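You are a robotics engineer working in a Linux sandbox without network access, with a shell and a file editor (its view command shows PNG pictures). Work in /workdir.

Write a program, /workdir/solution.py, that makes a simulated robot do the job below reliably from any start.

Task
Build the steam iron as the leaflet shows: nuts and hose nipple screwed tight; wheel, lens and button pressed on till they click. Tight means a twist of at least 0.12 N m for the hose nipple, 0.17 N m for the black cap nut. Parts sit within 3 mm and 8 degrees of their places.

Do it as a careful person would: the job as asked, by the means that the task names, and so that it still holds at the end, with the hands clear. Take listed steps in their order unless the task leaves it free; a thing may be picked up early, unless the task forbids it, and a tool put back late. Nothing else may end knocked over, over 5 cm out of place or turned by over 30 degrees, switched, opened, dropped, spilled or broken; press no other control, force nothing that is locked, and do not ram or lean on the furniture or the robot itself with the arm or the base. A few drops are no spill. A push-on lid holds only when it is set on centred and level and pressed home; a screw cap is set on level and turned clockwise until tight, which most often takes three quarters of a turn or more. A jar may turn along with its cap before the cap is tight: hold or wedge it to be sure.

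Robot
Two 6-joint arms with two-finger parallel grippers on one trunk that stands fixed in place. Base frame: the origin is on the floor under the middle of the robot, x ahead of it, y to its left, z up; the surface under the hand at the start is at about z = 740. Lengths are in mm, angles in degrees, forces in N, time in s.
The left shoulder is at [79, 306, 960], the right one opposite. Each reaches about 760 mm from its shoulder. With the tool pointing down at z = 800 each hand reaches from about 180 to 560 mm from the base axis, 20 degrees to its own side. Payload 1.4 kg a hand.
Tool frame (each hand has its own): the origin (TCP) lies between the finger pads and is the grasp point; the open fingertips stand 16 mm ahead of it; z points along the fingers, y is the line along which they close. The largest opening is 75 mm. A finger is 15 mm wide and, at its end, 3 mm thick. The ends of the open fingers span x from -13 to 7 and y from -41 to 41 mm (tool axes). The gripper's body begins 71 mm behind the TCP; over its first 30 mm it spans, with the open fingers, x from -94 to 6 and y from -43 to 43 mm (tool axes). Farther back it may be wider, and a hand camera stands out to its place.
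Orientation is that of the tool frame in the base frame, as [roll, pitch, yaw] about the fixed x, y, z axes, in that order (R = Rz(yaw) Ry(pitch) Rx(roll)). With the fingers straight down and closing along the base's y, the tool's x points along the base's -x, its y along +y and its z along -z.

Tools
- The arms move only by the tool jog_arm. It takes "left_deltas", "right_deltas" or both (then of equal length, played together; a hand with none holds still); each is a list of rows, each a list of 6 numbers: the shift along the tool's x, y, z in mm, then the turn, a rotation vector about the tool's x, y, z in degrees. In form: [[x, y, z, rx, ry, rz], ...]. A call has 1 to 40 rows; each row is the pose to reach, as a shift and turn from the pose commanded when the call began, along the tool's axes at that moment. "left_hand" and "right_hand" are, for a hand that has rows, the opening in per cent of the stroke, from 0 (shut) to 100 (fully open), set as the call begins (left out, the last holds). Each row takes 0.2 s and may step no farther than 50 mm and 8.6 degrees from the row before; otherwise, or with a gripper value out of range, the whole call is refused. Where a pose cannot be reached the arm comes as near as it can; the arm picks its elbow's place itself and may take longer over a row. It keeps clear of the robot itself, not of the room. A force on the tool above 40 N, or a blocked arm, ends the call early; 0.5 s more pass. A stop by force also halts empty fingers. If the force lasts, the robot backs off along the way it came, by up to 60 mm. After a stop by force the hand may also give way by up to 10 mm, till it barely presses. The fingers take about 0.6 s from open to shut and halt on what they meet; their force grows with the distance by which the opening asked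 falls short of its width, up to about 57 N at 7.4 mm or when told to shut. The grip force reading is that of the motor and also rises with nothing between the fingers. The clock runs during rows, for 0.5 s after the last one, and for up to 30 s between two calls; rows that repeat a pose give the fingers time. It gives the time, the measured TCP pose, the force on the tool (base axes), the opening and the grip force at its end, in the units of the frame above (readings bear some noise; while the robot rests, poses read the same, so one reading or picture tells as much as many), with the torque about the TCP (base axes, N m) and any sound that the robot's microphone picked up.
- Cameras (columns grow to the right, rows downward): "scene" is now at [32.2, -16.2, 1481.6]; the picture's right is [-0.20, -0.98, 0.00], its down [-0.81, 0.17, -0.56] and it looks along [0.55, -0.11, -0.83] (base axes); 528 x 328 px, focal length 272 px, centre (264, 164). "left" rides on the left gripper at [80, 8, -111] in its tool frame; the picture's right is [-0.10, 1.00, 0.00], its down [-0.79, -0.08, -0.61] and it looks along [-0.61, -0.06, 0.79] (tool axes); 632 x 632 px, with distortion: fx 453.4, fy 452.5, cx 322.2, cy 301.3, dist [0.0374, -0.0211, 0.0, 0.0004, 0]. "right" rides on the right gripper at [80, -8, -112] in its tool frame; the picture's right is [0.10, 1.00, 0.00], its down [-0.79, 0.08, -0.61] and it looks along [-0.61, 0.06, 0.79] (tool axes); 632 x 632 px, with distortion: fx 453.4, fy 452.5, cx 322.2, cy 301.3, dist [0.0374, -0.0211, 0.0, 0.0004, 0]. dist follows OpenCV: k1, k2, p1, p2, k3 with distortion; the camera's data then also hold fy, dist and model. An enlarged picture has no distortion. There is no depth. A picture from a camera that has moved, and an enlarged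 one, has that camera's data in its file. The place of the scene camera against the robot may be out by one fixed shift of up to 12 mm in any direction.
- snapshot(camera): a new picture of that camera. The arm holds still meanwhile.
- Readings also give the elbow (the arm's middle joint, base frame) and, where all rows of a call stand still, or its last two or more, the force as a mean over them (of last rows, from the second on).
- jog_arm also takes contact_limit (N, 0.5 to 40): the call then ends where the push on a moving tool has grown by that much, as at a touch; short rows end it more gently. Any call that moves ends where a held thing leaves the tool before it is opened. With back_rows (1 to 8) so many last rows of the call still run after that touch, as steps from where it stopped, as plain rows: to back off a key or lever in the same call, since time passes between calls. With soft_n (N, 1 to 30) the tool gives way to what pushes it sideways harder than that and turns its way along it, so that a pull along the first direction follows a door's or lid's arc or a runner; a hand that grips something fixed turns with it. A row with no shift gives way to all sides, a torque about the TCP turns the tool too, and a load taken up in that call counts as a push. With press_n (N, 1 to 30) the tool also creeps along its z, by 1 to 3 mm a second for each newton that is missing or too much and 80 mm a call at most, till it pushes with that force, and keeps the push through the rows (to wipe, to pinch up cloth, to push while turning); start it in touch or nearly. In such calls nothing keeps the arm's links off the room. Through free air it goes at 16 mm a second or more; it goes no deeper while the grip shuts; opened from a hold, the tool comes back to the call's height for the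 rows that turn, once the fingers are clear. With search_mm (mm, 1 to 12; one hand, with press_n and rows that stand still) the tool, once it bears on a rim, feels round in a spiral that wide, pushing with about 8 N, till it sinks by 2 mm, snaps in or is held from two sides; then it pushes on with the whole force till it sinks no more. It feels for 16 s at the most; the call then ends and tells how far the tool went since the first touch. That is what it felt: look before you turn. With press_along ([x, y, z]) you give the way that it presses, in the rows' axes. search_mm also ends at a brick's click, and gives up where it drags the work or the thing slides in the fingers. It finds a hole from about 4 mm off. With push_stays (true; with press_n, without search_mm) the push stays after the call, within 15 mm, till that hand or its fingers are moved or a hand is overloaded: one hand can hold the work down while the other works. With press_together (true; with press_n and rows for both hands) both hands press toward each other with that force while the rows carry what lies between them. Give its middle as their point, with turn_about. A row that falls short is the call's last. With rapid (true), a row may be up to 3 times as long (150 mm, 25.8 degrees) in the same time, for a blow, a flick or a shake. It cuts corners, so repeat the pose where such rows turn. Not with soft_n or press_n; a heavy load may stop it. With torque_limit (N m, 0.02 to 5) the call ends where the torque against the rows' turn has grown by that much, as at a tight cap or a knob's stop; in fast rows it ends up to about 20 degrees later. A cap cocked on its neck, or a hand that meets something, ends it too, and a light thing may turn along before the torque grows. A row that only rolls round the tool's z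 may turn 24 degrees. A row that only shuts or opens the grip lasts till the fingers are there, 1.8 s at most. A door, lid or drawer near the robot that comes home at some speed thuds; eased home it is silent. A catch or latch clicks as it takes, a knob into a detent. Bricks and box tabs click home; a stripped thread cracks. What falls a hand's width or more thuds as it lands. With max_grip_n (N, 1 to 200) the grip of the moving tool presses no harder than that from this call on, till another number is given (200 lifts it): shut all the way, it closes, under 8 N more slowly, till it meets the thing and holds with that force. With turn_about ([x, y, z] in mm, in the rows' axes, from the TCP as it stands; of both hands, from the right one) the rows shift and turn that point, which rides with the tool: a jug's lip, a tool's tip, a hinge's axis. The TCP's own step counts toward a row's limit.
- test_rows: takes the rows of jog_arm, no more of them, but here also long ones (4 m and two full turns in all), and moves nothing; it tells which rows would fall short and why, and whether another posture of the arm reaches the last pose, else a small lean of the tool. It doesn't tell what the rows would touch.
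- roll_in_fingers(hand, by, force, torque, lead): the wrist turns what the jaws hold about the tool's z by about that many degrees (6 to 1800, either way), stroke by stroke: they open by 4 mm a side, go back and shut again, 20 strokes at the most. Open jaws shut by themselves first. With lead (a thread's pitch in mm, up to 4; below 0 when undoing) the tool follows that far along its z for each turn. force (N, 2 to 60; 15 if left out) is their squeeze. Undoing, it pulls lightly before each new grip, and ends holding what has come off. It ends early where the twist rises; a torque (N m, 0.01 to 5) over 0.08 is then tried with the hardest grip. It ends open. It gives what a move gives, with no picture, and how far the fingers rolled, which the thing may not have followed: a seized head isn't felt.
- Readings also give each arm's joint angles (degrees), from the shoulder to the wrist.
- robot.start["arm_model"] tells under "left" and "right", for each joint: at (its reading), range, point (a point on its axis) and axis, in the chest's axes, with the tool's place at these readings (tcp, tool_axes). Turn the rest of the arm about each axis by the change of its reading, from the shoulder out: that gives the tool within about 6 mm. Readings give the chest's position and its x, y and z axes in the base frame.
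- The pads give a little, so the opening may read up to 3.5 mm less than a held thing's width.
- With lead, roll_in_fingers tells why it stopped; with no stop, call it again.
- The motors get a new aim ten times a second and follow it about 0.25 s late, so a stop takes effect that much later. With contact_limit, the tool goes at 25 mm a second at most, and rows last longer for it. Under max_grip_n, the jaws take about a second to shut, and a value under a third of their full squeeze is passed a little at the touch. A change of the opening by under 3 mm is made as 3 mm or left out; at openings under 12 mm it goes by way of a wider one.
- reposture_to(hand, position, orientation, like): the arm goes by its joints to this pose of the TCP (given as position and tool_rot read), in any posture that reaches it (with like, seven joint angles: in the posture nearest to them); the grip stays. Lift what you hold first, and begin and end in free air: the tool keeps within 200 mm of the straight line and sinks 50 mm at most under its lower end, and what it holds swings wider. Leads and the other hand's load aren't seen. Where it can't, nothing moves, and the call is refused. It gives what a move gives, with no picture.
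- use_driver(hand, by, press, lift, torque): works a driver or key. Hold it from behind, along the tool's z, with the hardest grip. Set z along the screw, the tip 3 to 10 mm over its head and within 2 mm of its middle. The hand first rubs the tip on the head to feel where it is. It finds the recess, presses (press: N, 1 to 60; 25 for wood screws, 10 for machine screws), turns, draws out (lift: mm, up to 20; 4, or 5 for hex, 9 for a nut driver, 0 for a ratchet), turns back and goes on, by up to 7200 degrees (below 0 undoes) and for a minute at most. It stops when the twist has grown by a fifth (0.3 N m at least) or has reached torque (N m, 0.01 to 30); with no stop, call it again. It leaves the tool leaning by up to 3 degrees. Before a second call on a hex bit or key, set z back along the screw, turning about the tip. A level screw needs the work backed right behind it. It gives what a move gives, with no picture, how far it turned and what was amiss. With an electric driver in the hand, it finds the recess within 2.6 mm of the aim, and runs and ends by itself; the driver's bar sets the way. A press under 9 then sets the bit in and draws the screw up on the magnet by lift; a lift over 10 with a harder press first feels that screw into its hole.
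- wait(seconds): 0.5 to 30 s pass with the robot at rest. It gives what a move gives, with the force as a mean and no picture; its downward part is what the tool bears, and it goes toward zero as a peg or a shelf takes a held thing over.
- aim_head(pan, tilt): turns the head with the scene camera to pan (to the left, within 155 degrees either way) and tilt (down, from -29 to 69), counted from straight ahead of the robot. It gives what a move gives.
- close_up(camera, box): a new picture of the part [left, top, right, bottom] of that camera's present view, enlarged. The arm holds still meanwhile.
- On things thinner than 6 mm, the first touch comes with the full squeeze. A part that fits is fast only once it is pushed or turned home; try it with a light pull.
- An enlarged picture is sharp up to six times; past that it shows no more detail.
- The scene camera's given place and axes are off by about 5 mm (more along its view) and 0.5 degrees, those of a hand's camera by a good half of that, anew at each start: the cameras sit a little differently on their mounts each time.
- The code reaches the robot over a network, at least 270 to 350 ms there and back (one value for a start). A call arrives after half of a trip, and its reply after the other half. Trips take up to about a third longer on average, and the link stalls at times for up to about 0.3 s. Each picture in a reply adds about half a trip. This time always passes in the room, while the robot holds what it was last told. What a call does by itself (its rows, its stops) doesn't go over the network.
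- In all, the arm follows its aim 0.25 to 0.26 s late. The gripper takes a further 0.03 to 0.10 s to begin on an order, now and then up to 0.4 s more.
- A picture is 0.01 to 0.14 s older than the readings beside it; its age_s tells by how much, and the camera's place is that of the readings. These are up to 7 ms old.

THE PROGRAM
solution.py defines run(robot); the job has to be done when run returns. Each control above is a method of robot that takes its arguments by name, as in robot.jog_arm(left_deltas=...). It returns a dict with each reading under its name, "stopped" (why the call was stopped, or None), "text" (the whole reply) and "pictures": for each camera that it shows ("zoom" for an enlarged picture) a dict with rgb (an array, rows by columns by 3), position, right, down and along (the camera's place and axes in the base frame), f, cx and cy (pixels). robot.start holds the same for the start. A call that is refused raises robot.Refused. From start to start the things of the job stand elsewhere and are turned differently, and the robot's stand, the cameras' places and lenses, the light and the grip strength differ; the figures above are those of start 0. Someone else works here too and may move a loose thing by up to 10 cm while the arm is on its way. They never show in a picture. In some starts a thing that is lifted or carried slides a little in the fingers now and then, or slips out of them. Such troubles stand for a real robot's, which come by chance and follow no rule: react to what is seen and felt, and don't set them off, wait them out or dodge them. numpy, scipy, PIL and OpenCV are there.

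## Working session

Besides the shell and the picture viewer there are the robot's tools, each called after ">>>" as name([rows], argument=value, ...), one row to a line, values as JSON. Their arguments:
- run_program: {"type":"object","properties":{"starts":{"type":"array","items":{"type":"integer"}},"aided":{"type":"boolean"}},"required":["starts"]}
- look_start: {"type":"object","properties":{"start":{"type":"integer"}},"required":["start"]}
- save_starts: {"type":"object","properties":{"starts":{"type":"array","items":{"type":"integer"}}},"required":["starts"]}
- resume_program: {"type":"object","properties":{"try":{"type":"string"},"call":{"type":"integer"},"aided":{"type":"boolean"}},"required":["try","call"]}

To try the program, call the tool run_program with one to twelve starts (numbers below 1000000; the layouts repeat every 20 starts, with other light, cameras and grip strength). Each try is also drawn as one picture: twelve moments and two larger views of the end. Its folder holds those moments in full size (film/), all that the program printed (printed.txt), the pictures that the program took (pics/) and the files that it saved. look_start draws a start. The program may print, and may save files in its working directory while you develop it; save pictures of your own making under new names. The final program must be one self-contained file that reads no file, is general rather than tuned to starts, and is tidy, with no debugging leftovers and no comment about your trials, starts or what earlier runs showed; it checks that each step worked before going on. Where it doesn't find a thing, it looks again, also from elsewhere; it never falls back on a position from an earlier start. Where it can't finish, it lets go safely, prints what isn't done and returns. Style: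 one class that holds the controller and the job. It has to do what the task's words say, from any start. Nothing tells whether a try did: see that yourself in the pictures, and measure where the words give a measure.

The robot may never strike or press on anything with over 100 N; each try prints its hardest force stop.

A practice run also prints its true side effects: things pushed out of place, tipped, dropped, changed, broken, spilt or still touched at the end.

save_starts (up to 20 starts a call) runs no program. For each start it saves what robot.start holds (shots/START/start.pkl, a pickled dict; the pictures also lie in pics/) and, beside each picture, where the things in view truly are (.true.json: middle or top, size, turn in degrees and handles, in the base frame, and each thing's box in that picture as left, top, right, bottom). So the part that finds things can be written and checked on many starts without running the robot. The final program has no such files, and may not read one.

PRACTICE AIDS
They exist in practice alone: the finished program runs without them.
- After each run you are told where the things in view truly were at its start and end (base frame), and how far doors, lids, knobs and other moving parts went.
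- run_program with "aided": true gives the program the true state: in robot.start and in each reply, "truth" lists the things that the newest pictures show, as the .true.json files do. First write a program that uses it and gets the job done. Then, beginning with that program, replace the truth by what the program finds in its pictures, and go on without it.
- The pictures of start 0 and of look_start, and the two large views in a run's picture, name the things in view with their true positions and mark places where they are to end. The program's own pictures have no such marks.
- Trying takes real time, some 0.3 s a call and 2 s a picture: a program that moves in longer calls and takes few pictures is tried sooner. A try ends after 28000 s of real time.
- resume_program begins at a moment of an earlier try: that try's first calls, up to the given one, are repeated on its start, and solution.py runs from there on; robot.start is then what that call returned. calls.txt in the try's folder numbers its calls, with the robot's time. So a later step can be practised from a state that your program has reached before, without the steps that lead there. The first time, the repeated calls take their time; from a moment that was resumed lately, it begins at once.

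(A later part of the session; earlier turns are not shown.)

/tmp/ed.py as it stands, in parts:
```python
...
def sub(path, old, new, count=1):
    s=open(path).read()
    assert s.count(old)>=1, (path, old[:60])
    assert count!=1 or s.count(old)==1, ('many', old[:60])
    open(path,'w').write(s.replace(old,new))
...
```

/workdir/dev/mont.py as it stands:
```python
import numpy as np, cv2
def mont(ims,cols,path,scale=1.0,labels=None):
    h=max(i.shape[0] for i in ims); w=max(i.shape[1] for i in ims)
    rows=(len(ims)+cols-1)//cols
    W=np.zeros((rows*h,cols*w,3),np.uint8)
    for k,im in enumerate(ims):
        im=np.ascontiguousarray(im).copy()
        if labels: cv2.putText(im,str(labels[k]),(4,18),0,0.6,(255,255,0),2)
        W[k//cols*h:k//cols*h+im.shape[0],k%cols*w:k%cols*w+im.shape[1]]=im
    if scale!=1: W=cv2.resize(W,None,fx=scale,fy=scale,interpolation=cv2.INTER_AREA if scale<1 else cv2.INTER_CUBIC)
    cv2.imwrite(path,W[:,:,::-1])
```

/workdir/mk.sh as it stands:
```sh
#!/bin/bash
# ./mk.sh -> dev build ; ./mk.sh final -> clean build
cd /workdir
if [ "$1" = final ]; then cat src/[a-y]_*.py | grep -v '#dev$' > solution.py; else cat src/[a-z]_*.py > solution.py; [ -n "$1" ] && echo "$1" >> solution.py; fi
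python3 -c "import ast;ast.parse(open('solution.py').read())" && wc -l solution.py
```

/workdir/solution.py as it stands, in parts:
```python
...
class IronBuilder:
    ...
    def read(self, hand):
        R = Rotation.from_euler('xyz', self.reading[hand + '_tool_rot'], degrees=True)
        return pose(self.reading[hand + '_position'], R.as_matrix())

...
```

View /tmp/a.png

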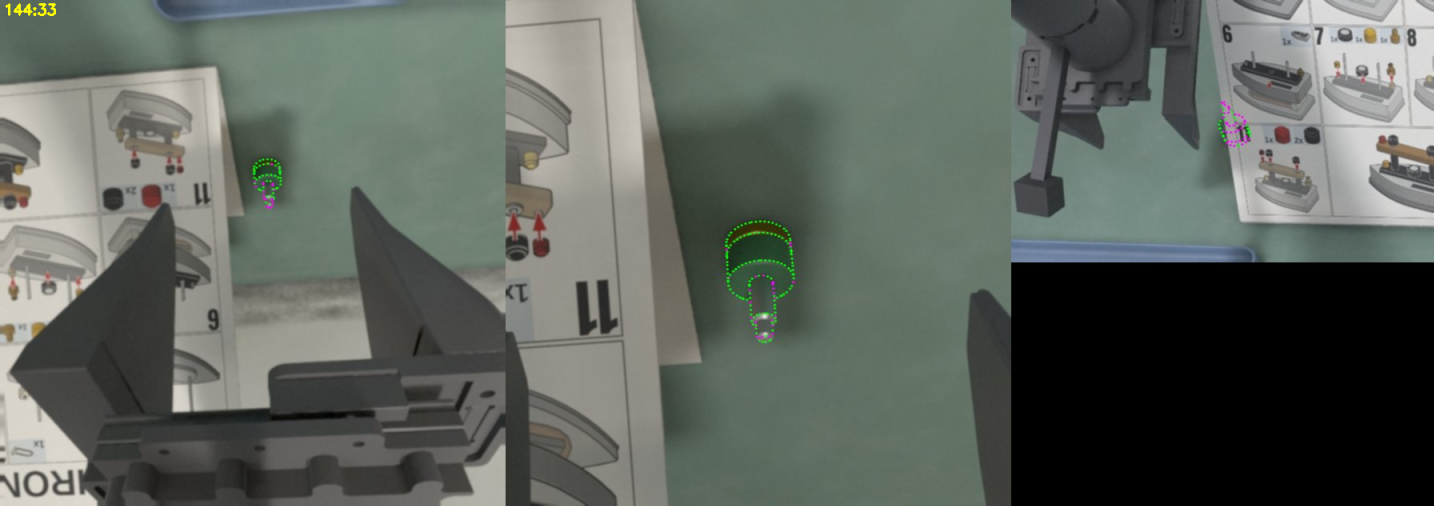

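```bash
cd /workdir; python3 dev/wrap.py; ./mk.sh final; cp solution.py dev/final_b.py; rm -rf src_v9; cp -r src src_v9; awk 'length>120' solution.py | wc -l; grep -nE "self\.(log|note|keep|begin|truth)|truth|open\(|pickle|#dev" solution.py; grep -c "^class " solution.py; head -22 solution.py; python3 - <<'E'
import ast,builtins,symtable
src=open('/workdir/solution.py').read()
ns={}; exec(compile(src,'s','exec'),ns)
def walk(t):
    for s in t.get_symbols():
        if s.is_global() and s.is_referenced() and s.get_name() not in ns and not hasattr(builtins,s.get_name()): print('undefined',t.get_name(),s.get_name())
    for c in t.get_children(): walk(c)
walk(symtable.symtable(src,'s','exec'))
tree=ast.parse(src); used={n.id for n in ast.walk(tree) if isinstance(n,ast.Name) and isinstance(n.ctx,ast.Load)}|{n.attr for n in ast.walk(tree) if isinstance(n,ast.Attribute)}
print('unused',[n.name for n in ast.walk(tree) if isinstance(n,ast.FunctionDef) and n.name not in used])
E
grep -n "def examine" -A32 solution.py
```

```text
UNWRAPPED         """Corrects what friction left over, with those joints that do it best; those that keep short are led farther."""
2434 solution.py
1
1
"""Builds the steam iron with two soft arms, guided by shape models that are fitted to camera pictures."""
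import contextlib
import functools
import itertools
import re

import cv2
import numpy as np
from scipy.linalg import block_diag
from scipy.spatial import ConvexHull
from scipy.spatial.distance import cdist
from scipy.spatial.transform import Rotation

# ----------------------------------------------------------------------------- poses and arms (mm, radians)

SIDE = {'left': 1.0, 'right': -1.0}
OTHER = {'left': 'right', 'right': 'left'}
UPPER_ARM, FOREARM, FOREARM_BEND, WRIST = 264.0, 252.24, np.radians(13.76), 74.0
HAND = np.array([43.7, 0.0, 166.2])
JOINT_LOW = np.radians([-135, -45, 28, -84, -78, -114])
JOINT_HIGH = np.radians([135, 112, 165, 84, 78, 114])
UP = np.array([0.0, 0.0, 1.0])
undefined top s
undefined top step
undefined top x
undefined top z
undefined top y
undefined top cost
undefined top roll
undefined top width
unused ['run', '__init__']
1724:    def examine(self, name, guesses):
1725-        """Looks at a loose part from nearby, finds which of the guessed poses it has, and tells whether it is there."""
1726-        kind, shape = kind_of(name), SHAPES[kind_of(name)]
1727-        self.add(name, None, guesses[0][0], resting_doubt(*guesses[0]))
1728-        self.disturbed.discard(name)
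1729-        centre, zoom = apply(guesses[0][0], middle_of(shape)), 1.5 if kind in LONG else 2.5
1730-        hand = self.approach(centre, 45 + radius_of(shape), [name])
1731-        if hand:
1732-            self.frames.update({arm: (None, self.tool(arm)) for arm in SIDE})
1733-            self.snapshot(hand)
1734-            views = [self.views[hand], self.enlarge(hand, centre, zoom), self.enlarge('scene', centre, 4)]
1735-            prior = self.error_slopes(hand) @ self.error_doubt[hand] @ self.error_slopes(hand).T
1736-            shapes, sights = {**self.shapes, hand: gripper_shape(75)}, [(view, name) for view in views]
1737-            fits = [fit({**self.frames, name: (None, T)}, shapes, sights, {hand: prior, name: resting_doubt(T, flat)},
1738-                        [(view, [name]) for view in views]) for T, flat in guesses]
1739-            shares, counts = np.moveaxis([support for _, support, _ in fits], 2, 0)
1740-            scores = 0.2 + ((shares - 0.2) * counts / (np.median(counts, 0) + 15)).mean(1)
1741-            for k, ((T, flat), (frames, _, _)) in enumerate(zip(guesses, fits)):
1742-                strayed = (frames[name][1] - T - frames[hand][1] + self.tool(hand))[:3, 3]
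1743-                scores[k] += 0.04 * flat + 0.04 * (T[2, 2] > 0.85) - 0.04 * (T[2, 2] < -0.85 and kind in LONG)
1744-                scores[k] -= max(np.linalg.norm(strayed) - 25, 0) / 100 * (kind not in LONG)
1745-            T, flat = fits[scores.argmax()][0][name][1], guesses[scores.argmax()][1]
1746-            self.add(name, None, T, resting_doubt(T, flat) / 4)
1747-            if scores.max() > (0.41 if flat else 0.53) and self.look(hand, [name], centre, zoom):
1748-                return True
1749-        self.forget(name)
1750-        return False
1751-
1752-    # ------------------------------------------------------------------------- choosing the way
1753-
1754-    def part_for(self, index):
1755-        """The part for a step: the one that is under way, or else the nearest of its kind, set upright if it fell."""
1756-        kind = KINDS[index]
```

```bash
cd /workdir; python3 - <<'E'
exec(open('/tmp/ed.py').read())
sub(H,"Corrects what friction left over, with those joints that do it best; those that keep short are led farther.","Corrects what friction left over, with the joints that do it best; those that keep short are led farther.")
E
./mk.sh final; awk 'length>120' solution.py | wc -l; cp solution.py dev/final_b.py; cp src/h_robot.py src_v9/; md5sum solution.py
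```

```text
2434 solution.py
0
eb7d8bd4e0d73ce699c406cebc4fe38e  solution.py
```

>>> run_program(starts=[146,147,148,149,150,151,152,153,154,155,156,157])

```text
start 146: the program ran to its end; ended at 3474 s after 1656 calls; force stops 0; side effects: none; picture: runs/033_start146/film.png
truly, at the start (base frame, mm): soleplate middle [588.0, -114.0, 811.0], turned -139.0 degrees; heating element middle [662.0, 270.0, 755.0], turned -84.0 degrees; pressure plate middle [570.0, 271.0, 748.0], turned -84.0 degrees; thermostat middle [791.0, 192.0, 763.0], turned -16.0 degrees; steel cover middle [674.0, -435.0, 771.0], turned -94.0 degrees; cork handle middle [566.0, -403.0, 758.0], turned -94.0 degrees; white spacer middle [497.0, 311.0, 752.0], turned -84.0 degrees; handle post middle [490.0, -342.0, 766.0], turned -94.0 degrees; white spacer middle [442.0, 306.0, 752.0], turned -84.0 degrees; handle post middle [486.0, -402.0, 766.0], turned -94.0 degrees; black cap nut middle [447.0, 231.0, 753.0], turned 96.0 degrees; black cap nut middle [455.0, 156.0, 753.0], turned 96.0 degrees; thermostat wheel middle [525.0, 143.0, 751.0], turned 96.0 degrees; yellow lamp lens middle [508.0, 207.0, 750.0], turned 96.0 degrees; hose nipple middle [553.0, -523.0, 758.0], turned 86.0 degrees; iron element tray middle [566.0, 228.0, 748.0], turned -84.0 degrees
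truly, at the end (base frame, mm): soleplate middle [447.0, -89.0, 811.0], turned -177.0 degrees; steel cover middle [445.0, -89.0, 782.0], turned -178.0 degrees; cork handle middle [444.0, -88.0, 859.0], turned -177.0 degrees; washer middle [482.0, -87.0, 868.0], turned -85.0 degrees; black cap nut middle [482.0, -87.0, 879.0], turned -157.0 degrees; black cap nut middle [387.0, -92.0, 879.0], turned -43.0 degrees; hose nipple middle [368.0, -126.0, 814.0], turned 105.0 degrees; red steam button middle [509.0, -85.0, 873.0], turned 103.0 degrees
Setback: the fingers did not get down to the soleplate
Setback: the right arm was stopped: stopped in row 7 (right hand): the held thing left the tool; the commanded pose is now the measured one
Setback: the seat of the wheel cannot be reached with this hold
Setback: the nipple is not seen where it was
Setback: the soleplate or the nut is not seen where it was
The iron is built.

start 147: the program ran to its end; ended at 2159 s after 1087 calls; force stops 0; side effects: none; picture: runs/033_start147/film.png
truly, at the start (base frame, mm): soleplate middle [518.0, 86.0, 811.0], turned -96.0 degrees; heating element middle [555.0, 468.0, 755.0], turned -90.0 degrees; pressure plate middle [463.0, 479.0, 748.0], turned -90.0 degrees; thermostat middle [712.0, 458.0, 763.0], turned 163.0 degrees; steel cover middle [574.0, -211.0, 771.0], turned -90.0 degrees; cork handle middle [464.0, -185.0, 758.0], turned -90.0 degrees; white spacer middle [395.0, 526.0, 752.0], turned -90.0 degrees; handle post middle [385.0, -129.0, 766.0], turned -90.0 degrees; washer middle [371.0, -254.0, 753.0], turned -90.0 degrees; white spacer middle [340.0, 525.0, 752.0], turned -90.0 degrees; handle post middle [384.0, -189.0, 766.0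], turned -90.0 degrees; black cap nut middle [337.0, 450.0, 753.0], turned 90.0 degrees; black cap nut middle [338.0, 375.0, 753.0], turned 90.0 degrees; thermostat wheel middle [406.0, 356.0, 751.0], turned 90.0 degrees; yellow lamp lens middle [395.0, 421.0, 750.0], turned 90.0 degrees; hose nipple middle [459.0, -307.0, 758.0], turned 90.0 degrees
truly, at the end (base frame, mm): soleplate middle [380.0, 49.0, 811.0], turned -135.0 degrees; steel cover middle [380.0, 48.0, 782.0], turned -137.0 degrees; cork handle middle [377.0, 46.0, 859.0], turned -136.0 degrees; handle post middle [405.0, 73.0, 822.0], turned -166.0 degrees; black cap nut middle [405.0, 73.0, 879.0], turned -8.0 degrees; black cap nut middle [337.0, 7.0, 879.0], turned -25.0 degrees; thermostat wheel middle [372.0, 39.0, 808.0], turned 47.0 degrees; yellow lamp lens middle [423.0, 89.0, 806.0], turned 116.0 degrees; hose nipple middle [347.0, -31.0, 814.0], turned 34.0 degrees; red steam button middle [423.0, 92.0, 873.0], turned 68.0 degrees; iron element tray middle [455.0, 436.0, 748.0], turned -90.0 degrees
The iron is built.

start 148: the program ran to its end; ended at 2152 s after 1002 calls; force stops 0; side effects: none; picture: runs/033_start148/film.png
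truly, at the start (base frame, mm): soleplate middle [462.0, -10.0, 811.0], turned 18.0 degrees; heating element middle [521.0, 313.0, 755.0], turned -90.0 degrees; pressure plate middle [416.0, 295.0, 748.0], turned -88.0 degrees; thermostat middle [606.0, 164.0, 763.0], turned 96.0 degrees; thermal fuse middle [433.0, 178.0, 754.0], turned -87.0 degrees; steel cover middle [493.0, -335.0, 771.0], turned -90.0 degrees; cork handle middle [383.0, -310.0, 758.0], turned -90.0 degrees; white spacer middle [346.0, 339.0, 752.0], turned -88.0 degrees; handle post middle [303.0, -255.0, 766.0], turned -90.0 degrees; washer middle [291.0, -380.0, 753.0], turned -90.0 degrees; white spacer middle [291.0, 337.0, 752.0], turned -88.0 degrees; handle post middle [303.0, -315.0, 766.0], turned -90.0 degrees; black cap nut middle [291.0, 262.0, 753.0], turned 92.0 degrees; black cap nut middle [294.0, 187.0, 753.0], turned 92.0 degrees; thermostat wheel middle [363.0, 170.0, 751.0], turned 92.0 degrees; yellow lamp lens middle [350.0, 234.0, 750.0], turned 92.0 degrees
truly, at the end (base frame, mm): soleplate middle [336.0, -31.0, 811.0], turned -90.0 degrees; steel cover middle [336.0, -32.0, 782.0], turned -91.0 degrees; cork handle middle [336.0, -34.0, 859.0], turned -90.0 degrees; handle post middle [335.0, 5.0, 822.0], turned -122.0 degrees; handle post middle [335.0, -91.0, 822.0], turned -132.0 degrees; black cap nut middle [336.0, 4.0, 879.0], turned 92.0 degrees; black cap nut middle [335.0, -91.0, 879.0], turned -105.0 degrees; thermostat wheel middle [337.0, -44.0, 808.0], turned 110.0 degrees; yellow lamp lens middle [337.0, 26.0, 806.0], turned 115.0 degrees; hose nipple middle [369.0, -111.0, 814.0], turned 82.0 degrees; red steam button middle [336.0, 31.0, 873.0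], turned -98.0 degrees; iron cover tray middle [408.0, -339.0, 748.0], turned -90.0 degrees
The iron is built.

start 149: the program ran to its end; ended at 1955 s after 951 calls; force stops 0; side effects: none; picture: runs/033_start149/film.png
truly, at the start (base frame, mm): soleplate middle [379.0, 88.0, 811.0], turned -142.0 degrees; heating element middle [474.0, 388.0, 755.0], turned -90.0 degrees; pressure plate middle [381.0, 399.0, 748.0], turned -90.0 degrees; thermostat middle [553.0, 377.0, 763.0], turned 43.0 degrees; thermal fuse middle [394.0, 281.0, 754.0], turned -90.0 degrees; steel cover middle [455.0, -246.0, 771.0], turned -90.0 degrees; cork handle middle [345.0, -221.0, 758.0], turned -90.0 degrees; handle post middle [265.0, -165.0, 766.0], turned -90.0 degrees; washer middle [252.0, -290.0, 753.0], turned -90.0 degrees; handle post middle [265.0, -225.0, 766.0], turned -90.0 degrees; black cap nut middle [256.0, 371.0, 753.0], turned 90.0 degrees; black cap nut middle [256.0, 296.0, 753.0], turned 90.0 degrees; thermostat wheel middle [324.0, 276.0, 751.0], turned 90.0 degrees; yellow lamp lens middle [314.0, 341.0, 750.0], turned 90.0 degrees; hose nipple middle [340.0, -342.0, 758.0], turned 90.0 degrees; red steam button middle [313.0, 396.0, 750.0], turned 90.0 degrees
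truly, at the end (base frame, mm): soleplate middle [351.0, 42.0, 811.0], turned -135.0 degrees; steel cover middle [350.0, 40.0, 782.0], turned -136.0 degrees; cork handle middle [349.0, 39.0, 859.0], turned -136.0 degrees; handle post middle [377.0, 67.0, 822.0], turned 32.0 degrees; black cap nut middle [376.0, 66.0, 879.0], turned -108.0 degrees; black cap nut middle [309.0, -1.0, 879.0], turned -23.0 degrees; thermostat wheel middle [343.0, 31.0, 808.0], turned -135.0 degrees; yellow lamp lens middle [393.0, 81.0, 806.0], turned 158.0 degrees; hose nipple middle [318.0, -39.0, 814.0], turned 48.0 degrees; red steam button middle [396.0, 84.0, 873.0], turned 48.0 degrees; iron element tray middle [374.0, 356.0, 748.0], turned -90.0 degrees
The iron is built.

start 150: the program ran to its end; ended at 2085 s after 991 calls; force stops 0; side effects: none; picture: runs/033_start150/film.png
truly, at the start (base frame, mm): soleplate middle [421.0, 92.0, 811.0], turned -161.0 degrees; heating element middle [556.0, 469.0, 755.0], turned -86.0 degrees; pressure plate middle [463.0, 473.0, 748.0], turned -86.0 degrees; thermostat middle [703.0, 382.0, 763.0], turned -137.0 degrees; thermal fuse middle [484.0, 356.0, 754.0], turned -86.0 degrees; steel cover middle [571.0, -157.0, 771.0], turned -90.0 degrees; cork handle middle [461.0, -131.0, 758.0], turned -90.0 degrees; handle post middle [382.0, -76.0, 766.0], turned -90.0 degrees; washer middle [368.0, -201.0, 753.0], turned -90.0 degrees; handle post middle [381.0, -136.0, 766.0], turned -90.0 degrees; washer middle [368.0, -253.0, 753.0], turned -90.0 degrees; black cap nut middle [340.0, 436.0, 753.0], turned 94.0 degrees; black cap nut middle [345.0, 361.0, 753.0], turned 94.0 degrees; thermostat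 wheel middle [414.0, 346.0, 751.0], turned 94.0 degrees; yellow lamp lens middle [400.0, 410.0, 750.0], turned 94.0 degrees; hose nipple middle [456.0, -253.0, 758.0], turned 90.0 degrees
truly, at the end (base frame, mm): soleplate middle [378.0, 102.0, 811.0], turned -134.0 degrees; steel cover middle [377.0, 101.0, 782.0], turned -135.0 degrees; cork handle middle [376.0, 100.0, 859.0], turned -134.0 degrees; handle post middle [402.0, 128.0, 822.0], turned 135.0 degrees; black cap nut middle [402.0, 127.0, 879.0], turned 30.0 degrees; black cap nut middle [336.0, 59.0, 879.0], turned -134.0 degrees; thermostat wheel middle [370.0, 93.0, 808.0], turned 52.0 degrees; yellow lamp lens middle [419.0, 142.0, 806.0], turned -179.0 degrees; hose nipple middle [346.0, 21.0, 814.0], turned 30.0 degrees; red steam button middle [422.0, 147.0, 873.0], turned 73.0 degrees; iron element tray middle [458.0, 430.0, 748.0], turned -86.0 degrees
The iron is built.

start 151: the program ran to its end; ended at 2275 s after 1068 calls; force stops 0; side effects: none; picture: runs/033_start151/film.png
truly, at the start (base frame, mm): soleplate middle [498.0, 19.0, 811.0], turned 154.0 degrees; heating element middle [610.0, 309.0, 755.0], turned -88.0 degrees; pressure plate middle [518.0, 318.0, 748.0], turned -88.0 degrees; thermostat middle [808.0, 230.0, 763.0], turned 133.0 degrees; steel cover middle [582.0, -232.0, 771.0], turned 89.0 degrees; cork handle middle [500.0, -222.0, 758.0], turned -90.0 degrees; white spacer middle [448.0, 363.0, 752.0], turned -88.0 degrees; handle post middle [421.0, -166.0, 766.0], turned -90.0 degrees; washer middle [407.0, -291.0, 753.0], turned -90.0 degrees; white spacer middle [393.0, 362.0, 752.0], turned -88.0 degrees; handle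 post middle [420.0, -226.0, 766.0], turned -90.0 degrees; washer middle [407.0, -343.0, 753.0], turned -90.0 degrees; black cap nut middle [393.0, 287.0, 753.0], turned 92.0 degrees; black cap nut middle [395.0, 212.0, 753.0], turned 92.0 degrees; thermostat wheel middle [463.0, 193.0, 751.0], turned 92.0 degrees; yellow lamp lens middle [451.0, 258.0, 750.0], turned 92.0 degrees
truly, at the end (base frame, mm): soleplate middle [369.0, 5.0, 811.0], turned -90.0 degrees; steel cover middle [369.0, 4.0, 782.0], turned -91.0 degrees; cork handle middle [369.0, 2.0, 859.0], turned -90.0 degrees; handle post middle [368.0, -55.0, 822.0], turned -160.0 degrees; handle post middle [369.0, 41.0, 822.0], turned -63.0 degrees; black cap nut middle [369.0, 40.0, 879.0], turned 19.0 degrees; black cap nut middle [369.0, -55.0, 879.0], turned 112.0 degrees; thermostat wheel middle [371.0, -8.0, 808.0], turned 22.0 degrees; yellow lamp lens middle [371.0, 63.0, 806.0], turned 119.0 degrees; hose nipple middle [403.0, -75.0, 814.0], turned 77.0 degrees; red steam button middle [368.0, 67.0, 873.0], turned 86.0 degrees
The iron is built.

start 152: the program ran to its end; ended at 2042 s after 988 calls; force stops 0; side effects: none; picture: runs/033_start152/film.png
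truly, at the start (base frame, mm): soleplate middle [441.0, 33.0, 811.0], turned -111.0 degrees; heating element middle [530.0, 387.0, 755.0], turned -90.0 degrees; pressure plate middle [438.0, 398.0, 748.0], turned -90.0 degrees; thermal fuse middle [450.0, 280.0, 754.0], turned -90.0 degrees; steel cover middle [512.0, -262.0, 771.0], turned -95.0 degrees; cork handle middle [404.0, -227.0, 758.0], turned -95.0 degrees; white spacer middle [370.0, 445.0, 752.0], turned -90.0 degrees; handle post middle [329.0, -166.0, 766.0], turned -95.0 degrees; washer middle [306.0, -289.0, 753.0], turned -95.0 degrees; white spacer middle [315.0, 445.0, 752.0], turned -90.0 degrees; handle post middle [324.0, -226.0, 766.0], turned -95.0 degrees; washer middle [302.0, -341.0, 753.0], turned -95.0 degrees; black cap nut middle [312.0, 370.0, 753.0], turned 90.0 degrees; black cap nut middle [312.0, 295.0, 753.0], turned 90.0 degrees; thermostat wheel middle [380.0, 275.0, 751.0], turned 90.0 degrees; yellow lamp lens middle [370.0, 340.0, 750.0], turned 90.0 degrees
truly, at the end (base frame, mm): soleplate middle [322.0, 12.0, 811.0], turned -91.0 degrees; steel cover middle [322.0, 12.0, 782.0], turned -92.0 degrees; cork handle middle [322.0, 8.0, 859.0], turned -91.0 degrees; handle post middle [321.0, -48.0, 822.0], turned -146.0 degrees; handle post middle [322.0, 47.0, 822.0], turned -132.0 degrees; black cap nut middle [321.0, -48.0, 879.0], turned 29.0 degrees; black cap nut middle [323.0, 47.0, 879.0], turned -168.0 degrees; thermostat wheel middle [323.0, -1.0, 808.0], turned 98.0 degrees; yellow lamp lens middle [325.0, 71.0, 806.0], turned 163.0 degrees; red steam button middle [323.0, 74.0, 873.0], turned 70.0 degrees; iron element tray middle [430.0, 355.0, 748.0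], turned -90.0 degrees
Setback: the thermostat is not seen where it was
Setback: the seat of the thermostat cannot be reached with this hold
The iron is built.

start 153: the program ran to its end; ended at 2185 s after 1027 calls; force stops 0; side effects: none; picture: runs/033_start153/film.png
truly, at the start (base frame, mm): soleplate middle [487.0, 47.0, 811.0], turned 5.0 degrees; heating element middle [623.0, 361.0, 755.0], turned -90.0 degrees; pressure plate middle [531.0, 372.0, 748.0], turned -90.0 degrees; thermostat middle [763.0, 393.0, 763.0], turned 50.0 degrees; thermal fuse middle [542.0, 255.0, 754.0], turned -90.0 degrees; steel cover middle [590.0, -248.0, 771.0], turned -87.0 degrees; cork handle middle [479.0, -228.0, 758.0], turned -87.0 degrees; white spacer middle [464.0, 420.0, 752.0], turned -90.0 degrees; handle post middle [396.0, -177.0, 766.0], turned -87.0 degrees; washer middle [390.0, -303.0, 753.0], turned -87.0 degrees; white spacer middle [409.0, 421.0, 752.0], turned -90.0 degrees; handle post middle [400.0, -237.0, 766.0], turned -87.0 degrees; black cap nut middle [405.0, 346.0, 753.0], turned 90.0 degrees; black cap nut middle [405.0, 271.0, 753.0], turned 90.0 degrees; thermostat wheel middle [472.0, 250.0, 751.0], turned 90.0 degrees; yellow lamp lens middle [463.0, 315.0, 750.0], turned 90.0 degrees
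truly, at the end (base frame, mm): soleplate middle [378.0, 15.0, 811.0], turned -91.0 degrees; steel cover middle [378.0, 14.0, 782.0], turned -93.0 degrees; cork handle middle [377.0, 12.0, 859.0], turned -91.0 degrees; handle post middle [379.0, 50.0, 822.0], turned -78.0 degrees; handle post middle [377.0, -44.0, 822.0], turned -145.0 degrees; black cap nut middle [377.0, -45.0, 879.0], turned 160.0 degrees; black cap nut middle [379.0, 50.0, 879.0], turned 173.0 degrees; thermostat wheel middle [379.0, 3.0, 808.0], turned -77.0 degrees; yellow lamp lens middle [381.0, 73.0, 806.0], turned 110.0 degrees; hose nipple middle [410.0, -65.0, 814.0], turned -22.0 degrees; red steam button middle [379.0, 77.0, 873.0], turned 77.0 degrees
The iron is built.

start 154: the program ran to its end; ended at 2221 s after 1085 calls; force stops 0; side effects: none; picture: runs/033_start154/film.png
truly, at the start (base frame, mm): soleplate middle [431.0, -16.0, 811.0], turned -15.0 degrees; heating element middle [515.0, 366.0, 755.0], turned -94.0 degrees; pressure plate middle [424.0, 382.0, 748.0], turned -94.0 degrees; thermostat middle [586.0, 323.0, 763.0], turned -28.0 degrees; steel cover middle [501.0, -253.0, 771.0], turned -90.0 degrees; cork handle middle [390.0, -228.0, 758.0], turned -90.0 degrees; white spacer middle [359.0, 434.0, 752.0], turned -94.0 degrees; handle post middle [310.0, -173.0, 766.0], turned -90.0 degrees; washer middle [298.0, -299.0, 753.0], turned -90.0 degrees; white spacer middle [304.0, 437.0, 752.0], turned -94.0 degrees; handle post middle [310.0, -233.0, 766.0], turned -90.0 degrees; black cap nut middle [296.0, 363.0, 753.0], turned 86.0 degrees; black cap nut middle [291.0, 288.0, 753.0], turned 86.0 degrees; thermostat wheel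 middle [358.0, 264.0, 751.0], turned 86.0 degrees; yellow lamp lens middle [352.0, 329.0, 750.0], turned 86.0 degrees; hose nipple middle [386.0, -350.0, 758.0], turned 90.0 degrees
truly, at the end (base frame, mm): soleplate middle [392.0, 25.0, 811.0], turned 166.0 degrees; steel cover middle [391.0, 25.0, 782.0], turned 165.0 degrees; cork handle middle [389.0, 26.0, 859.0], turned 165.0 degrees; handle post middle [427.0, 17.0, 822.0], turned 167.0 degrees; black cap nut middle [334.0, 40.0, 879.0], turned -116.0 degrees; black cap nut middle [426.0, 16.0, 879.0], turned -20.0 degrees; thermostat wheel middle [380.0, 27.0, 808.0], turned 168.0 degrees; yellow lamp lens middle [447.0, 10.0, 806.0], turned 40.0 degrees; hose nipple middle [306.0, 12.0, 814.0], turned -2.0 degrees; red steam button middle [452.0, 10.0, 873.0], turned -9.0 degrees; iron element tray middle [413.0, 340.0, 748.0], turned -94.0 degrees
Setback: the nut is not seen on its seat
The iron is built.

start 155: the program ran to its end; ended at 2105 s after 1058 calls; force stops 0; side effects: none; picture: runs/033_start155/film.png
truly, at the start (base frame, mm): soleplate middle [363.0, -16.0, 811.0], turned -65.0 degrees; heating element middle [483.0, 408.0, 755.0], turned -86.0 degrees; pressure plate middle [371.0, 391.0, 748.0], turned -85.0 degrees; thermostat middle [511.0, 250.0, 767.0], turned 85.0 degrees; thermal fuse middle [393.0, 275.0, 754.0], turned -85.0 degrees; steel cover middle [475.0, -295.0, 771.0], turned -88.0 degrees; cork handle middle [364.0, -273.0, 758.0], turned -88.0 degrees; white spacer middle [300.0, 433.0, 752.0], turned -85.0 degrees; handle post middle [282.0, -220.0, 766.0], turned -88.0 degrees; white spacer middle [245.0, 428.0, 752.0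], turned -85.0 degrees; handle post middle [284.0, -280.0, 766.0], turned -88.0 degrees; washer middle [275.0, -397.0, 753.0], turned -88.0 degrees; black cap nut middle [248.0, 353.0, 753.0], turned 95.0 degrees; black cap nut middle [254.0, 279.0, 753.0], turned 95.0 degrees; thermostat wheel middle [323.0, 264.0, 751.0], turned 95.0 degrees; yellow lamp lens middle [308.0, 328.0, 750.0], turned 95.0 degrees
truly, at the end (base frame, mm): soleplate middle [302.0, 69.0, 811.0], turned -75.0 degrees; steel cover middle [302.0, 69.0, 782.0], turned -76.0 degrees; cork handle middle [304.0, 65.0, 859.0], turned -75.0 degrees; handle post middle [293.0, 103.0, 822.0], turned -143.0 degrees; handle post middle [318.0, 11.0, 822.0], turned 75.0 degrees; black cap nut middle [293.0, 103.0, 879.0], turned 38.0 degrees; black cap nut middle [318.0, 11.0, 879.0], turned -3.0 degrees; thermostat wheel middle [306.0, 58.0, 808.0], turned -65.0 degrees; yellow lamp lens middle [288.0, 126.0, 806.0], turned -179.0 degrees; red steam button middle [287.0, 129.0, 873.0], turned 87.0 degrees; iron element tray middle [367.0, 348.0, 748.0], turned -85.0 degrees; iron cover tray middle [390.0, -302.0, 748.0], turned -88.0 degrees
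Setback: the thermostat is not seen where it was
The iron is built.

start 156: the program ran to its end; ended at 2205 s after 1078 calls; force stops 0; side effects: none; picture: runs/033_start156/film.png
truly, at the start (base frame, mm): soleplate middle [545.0, 32.0, 811.0], turned -90.0 degrees; heating element middle [633.0, 385.0, 755.0], turned -97.0 degrees; pressure plate middle [543.0, 407.0, 748.0], turned -97.0 degrees; thermostat middle [640.0, 243.0, 767.0], turned 99.0 degrees; steel cover middle [589.0, -227.0, 771.0], turned -87.0 degrees; cork handle middle [477.0, -208.0, 758.0], turned -87.0 degrees; white spacer middle [481.0, 462.0, 752.0], turned -97.0 degrees; handle post middle [395.0, -156.0, 766.0], turned -87.0 degrees; washer middle [388.0, -282.0, 753.0], turned -87.0 degrees; white spacer middle [427.0, 469.0, 752.0], turned -97.0 degrees; handle post middle [398.0, -216.0, 766.0], turned -87.0 degrees; washer middle [391.0, -334.0, 753.0], turned -87.0 degrees; black cap nut middle [415.0, 394.0, 753.0], turned 83.0 degrees; black cap nut middle [406.0, 320.0, 753.0], turned 83.0 degrees; thermostat wheel middle [471.0, 292.0, 751.0], turned 83.0 degrees; yellow lamp lens middle [469.0, 358.0, 750.0], turned 83.0 degrees
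truly, at the end (base frame, mm): soleplate middle [373.0, 26.0, 811.0], turned -92.0 degrees; steel cover middle [373.0, 25.0, 782.0], turned -93.0 degrees; cork handle middle [372.0, 24.0, 859.0], turned -92.0 degrees; handle post middle [374.0, 62.0, 822.0], turned 160.0 degrees; handle post middle [370.0, -34.0, 822.0], turned -147.0 degrees; black cap nut middle [371.0, -34.0, 879.0], turned 155.0 degrees; black cap nut middle [374.0, 61.0, 879.0], turned -169.0 degrees; thermostat wheel middle [374.0, 14.0, 808.0], turned -84.0 degrees; yellow lamp lens middle [376.0, 83.0, 806.0], turned 164.0 degrees; red steam button middle [375.0, 89.0, 873.0], turned 71.0 degrees
The iron is built.

start 157: the program ran to its end; ended at 2048 s after 1026 calls; force stops 0; side effects: none; picture: runs/033_start157/film.png
truly, at the start (base frame, mm): soleplate middle [440.0, 59.0, 811.0], turned -71.0 degrees; heating element middle [517.0, 409.0, 755.0], turned -82.0 degrees; pressure plate middle [424.0, 406.0, 748.0], turned -82.0 degrees; thermostat middle [515.0, 259.0, 767.0], turned 16.0 degrees; steel cover middle [500.0, -247.0, 771.0], turned -87.0 degrees; cork handle middle [389.0, -227.0, 758.0], turned -87.0 degrees; white spacer middle [350.0, 443.0, 752.0], turned -82.0 degrees; handle post middle [306.0, -176.0, 766.0], turned -87.0 degrees; washer middle [299.0, -301.0, 753.0], turned -87.0 degrees; handle post middle [309.0, -235.0, 766.0], turned -87.0 degrees; black cap nut middle [304.0, 360.0, 753.0], turned 98.0 degrees; black cap nut middle [315.0, 286.0, 753.0], turned 98.0 degrees; thermostat wheel middle [385.0, 276.0, 751.0], turned 98.0 degrees; yellow lamp lens middle [366.0, 339.0, 750.0], turned 98.0 degrees; hose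 nipple middle [390.0, -349.0, 758.0], turned 93.0 degrees; red steam button middle [358.0, 393.0, 750.0], turned 98.0 degrees
truly, at the end (base frame, mm): soleplate middle [320.0, 64.0, 811.0], turned -88.0 degrees; steel cover middle [320.0, 64.0, 782.0], turned -89.0 degrees; cork handle middle [320.0, 61.0, 859.0], turned -88.0 degrees; handle post middle [318.0, 99.0, 822.0], turned -129.0 degrees; handle post middle [322.0, 4.0, 822.0], turned -120.0 degrees; black cap nut middle [319.0, 99.0, 879.0], turned 18.0 degrees; black cap nut middle [322.0, 4.0, 879.0], turned 24.0 degrees; thermostat wheel middle [321.0, 52.0, 808.0], turned -76.0 degrees; yellow lamp lens middle [319.0, 123.0, 806.0], turned 111.0 degrees; hose nipple middle [356.0, -13.0, 814.0], turned 168.0 degrees; red steam button middle [318.0, 126.0, 873.0], turned 78.0 degrees; iron element tray middle [423.0, 362.0, 748.0], turned -82.0 degrees
Setback: the element is not seen where it was
The iron is built.
```

```bash
cd /workdir; md5sum solution.py runs/033_start157/solution.py; ls runs/033_start146 runs/033_start146/film; ls runs/033_start146/pics | sort -n | tail -8; cat runs/033_start146/pics/$(ls runs/033_start146/pics | grep json | sort -n | tail -1) | head -c 500; tail -3 runs/033_start146/calls.txt; python3 - <<'E'
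import sys,glob,os,cv2,numpy as np; sys.path.insert(0,'/workdir/dev')
from mont import mont
ims=[];lab=[]
for s in range(146,158):
    fs=sorted(glob.glob(f'/workdir/runs/033_start{s}/pics/*.png'),key=lambda f:int(os.path.basename(f).split('_')[0]))
    im=cv2.imread(fs[-1])[...,::-1]; ims.append((255*(im/255.)**0.7).astype('u1')); lab.append(f'{s} '+os.path.basename(fs[-1]))
mont(ims,3,'/tmp/a.png',0.95,lab)
E
```

```text
eb7d8bd4e0d73ce699c406cebc4fe38e  solution.py
eb7d8bd4e0d73ce699c406cebc4fe38e  runs/033_start157/solution.py
runs/033_start146:
calls.txt
film
film.png
pics
printed.txt
solution.py

runs/033_start146/film:
00_0s.png
01_77s.png
02_201s.png
03_329s.png
04_516s.png
05_814s.png
06_1234s.png
07_1475s.png
08_1804s.png
09_2220s.png
10_3026s.png
11_3474s.png
1710_zoom.json
1710_zoom.png
1717_left.json
1717_left.png
1718_zoom.json
1718_zoom.png
1719_zoom.json
1719_zoom.png
{"position": [31.2, -0.0, 1478.8], "right": [0.0, -1.0, 0.0], "down": [-0.8477, 0.0, -0.5305], "along": [0.5305, 0.0, -0.8477], "f": 1414.9, "cx": 113.5, "cy": 303.4, "age_s": 0.045}1654 3466.5 s jog_arm
1655 3467.8 s jog_arm
1656 3474.2 s jog_arm
```

View /tmp/a.png

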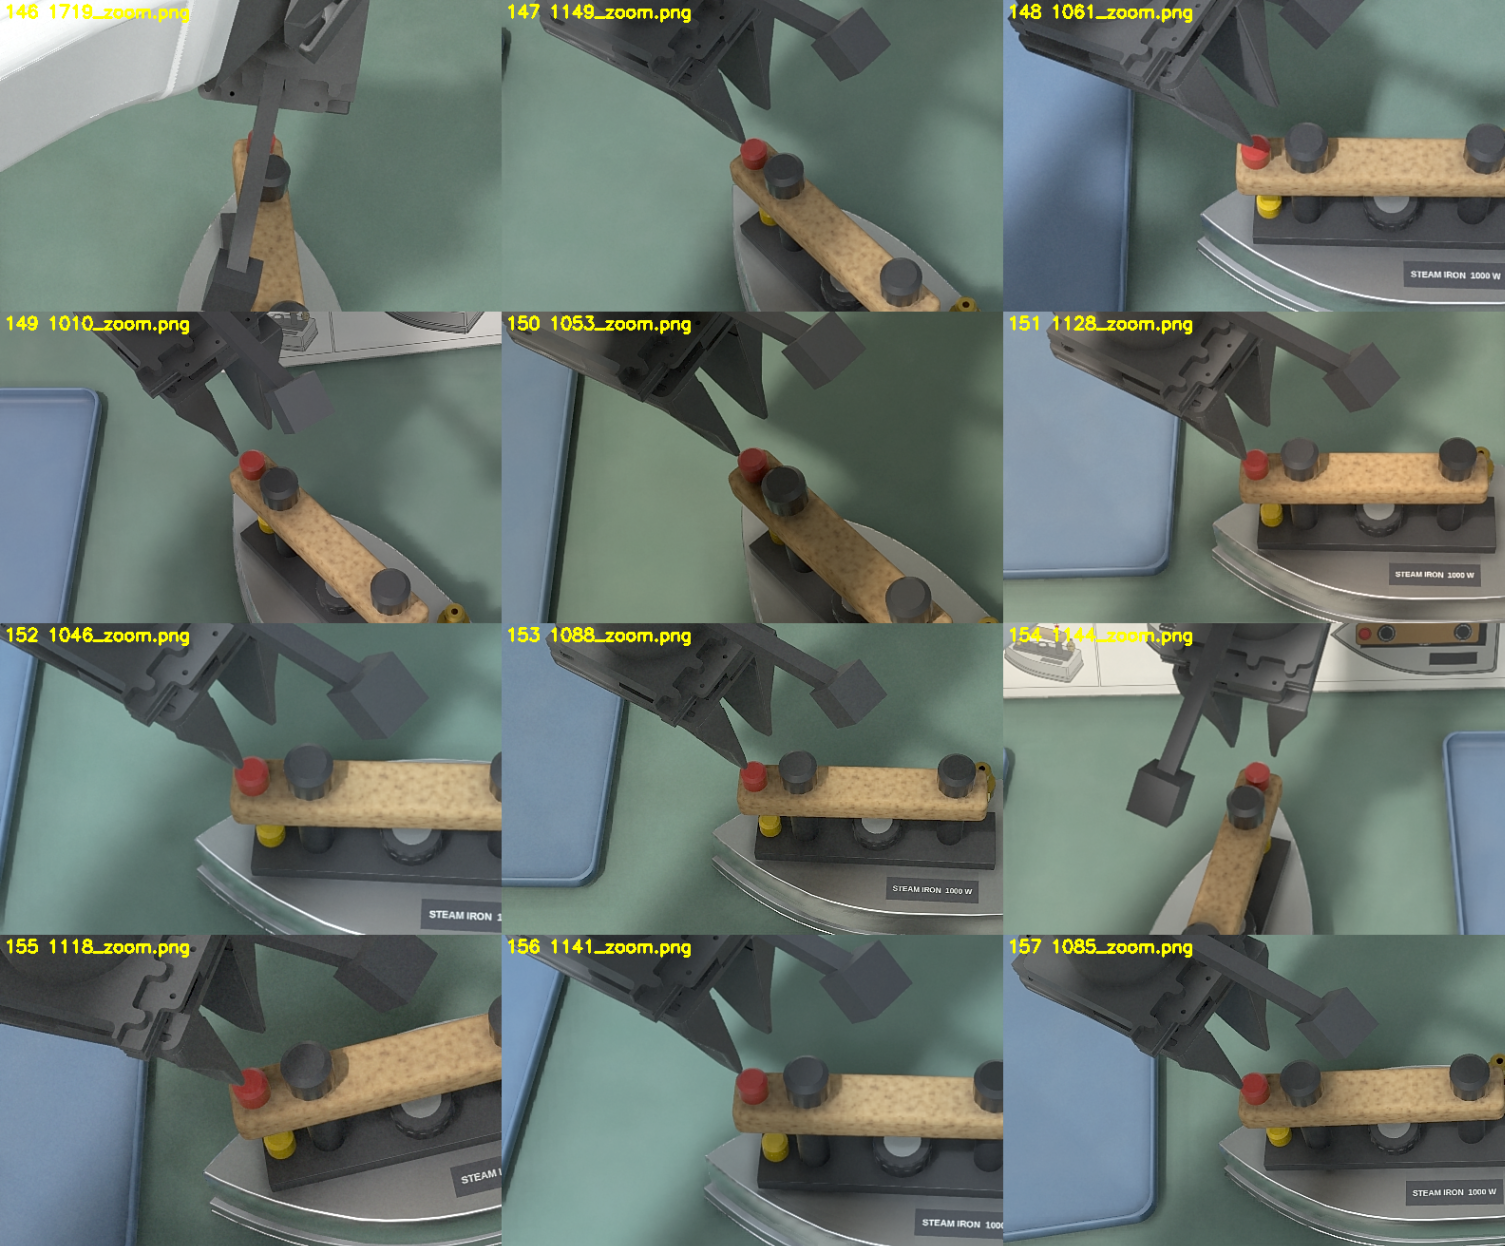

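View /workdir/runs/033_start146/film.png

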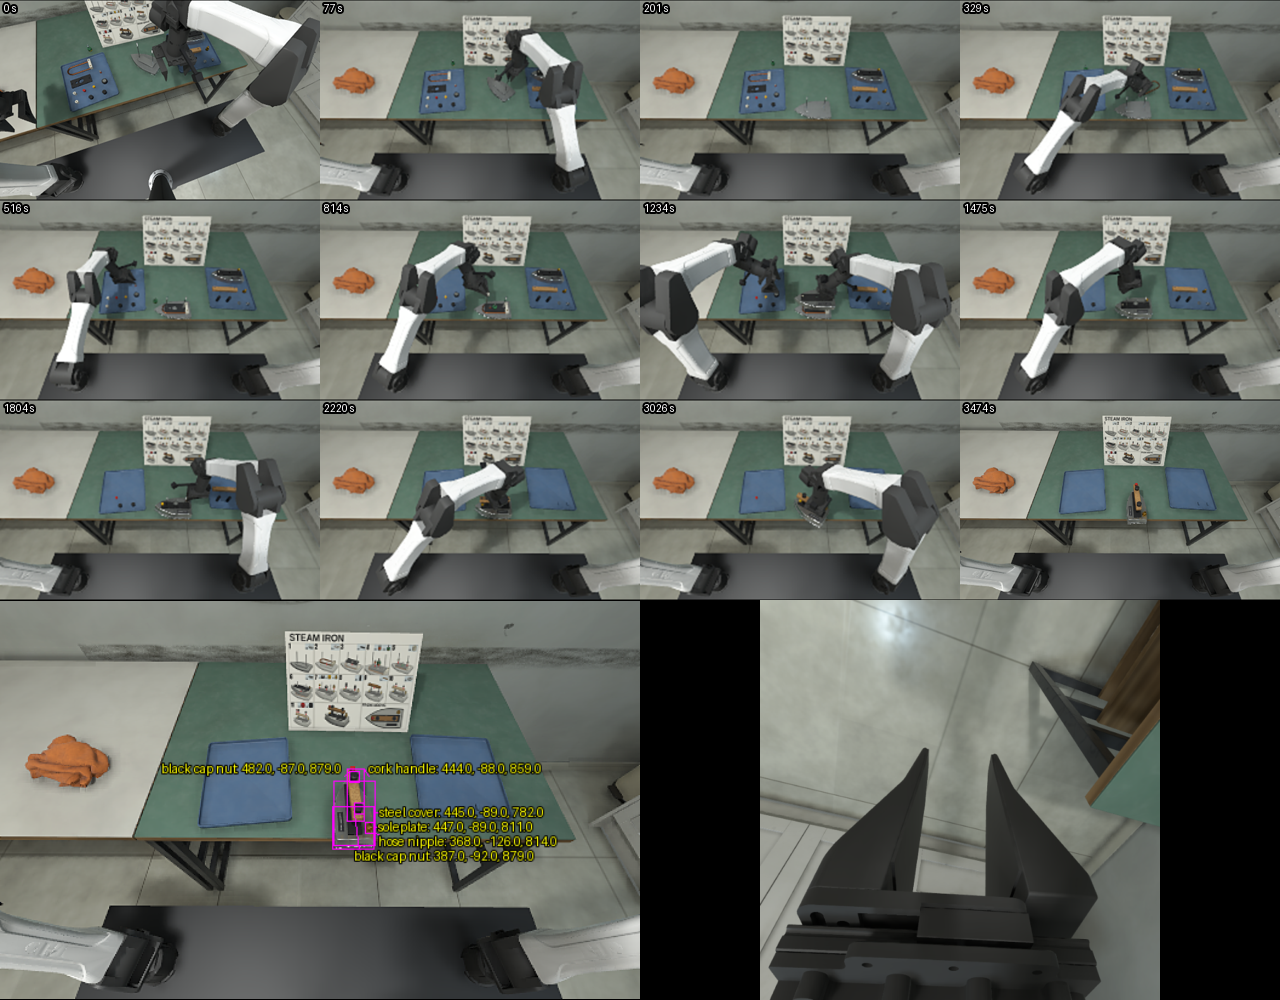

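```bash
cd /workdir; md5sum solution.py dev/final_b.py; for s in 146 152 155 156; do echo "== $s"; tail -n 25 runs/033_start$s/printed.txt; ls runs/033_start$s/pics/*.png | wc -l; done; cat dev/pics.py
```

```text
eb7d8bd4e0d73ce699c406cebc4fe38e  solution.py
eb7d8bd4e0d73ce699c406cebc4fe38e  dev/final_b.py
== 146
Setback: the fingers did not get down to the soleplate
Setback: the right arm was stopped: stopped in row 7 (right hand): the held thing left the tool; the commanded pose is now the measured one
Setback: the seat of the wheel cannot be reached with this hold
Setback: the nipple is not seen where it was
Setback: the soleplate or the nut is not seen where it was
The iron is built.
572
== 152
Setback: the thermostat is not seen where it was
Setback: the seat of the thermostat cannot be reached with this hold
The iron is built.
367
== 155
Setback: the thermostat is not seen where it was
The iron is built.
388
== 156
The iron is built.
379
# pics.py scale cols run:start:n,n,n -> /tmp/a.png ; with no numbers lists the pictures
import sys,glob,os,cv2,numpy as np; sys.path.insert(0,'/workdir/dev')
from mont import mont
scale,cols=float(sys.argv[1]),int(sys.argv[2]); ims=[]; lab=[]
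for a in sys.argv[3:]:
    run,s,ks=a.split(':'); d=f'/workdir/runs/{int(run):03d}_start{s}/pics/'
    if not ks:
        fs=sorted(glob.glob(d+'*.png'),key=lambda f:int(os.path.basename(f).split('_')[0]))
        print(' '.join(os.path.basename(f)[:-4].replace('_scene','S').replace('_left','L').replace('_right','R') if 'zoom' not in f else 'z' for f in fs).replace(' z','z')); continue
    for k in ks.split(','):
        im=cv2.imread(glob.glob(d+f'{int(k):03d}_*.png')[0])[...,::-1]
        ims.append((255*(im/255.)**0.75).astype(np.uint8)); lab.append(f'{s}:{k}')
if ims: mont(ims,cols,'/tmp/a.png',scale,lab)
```

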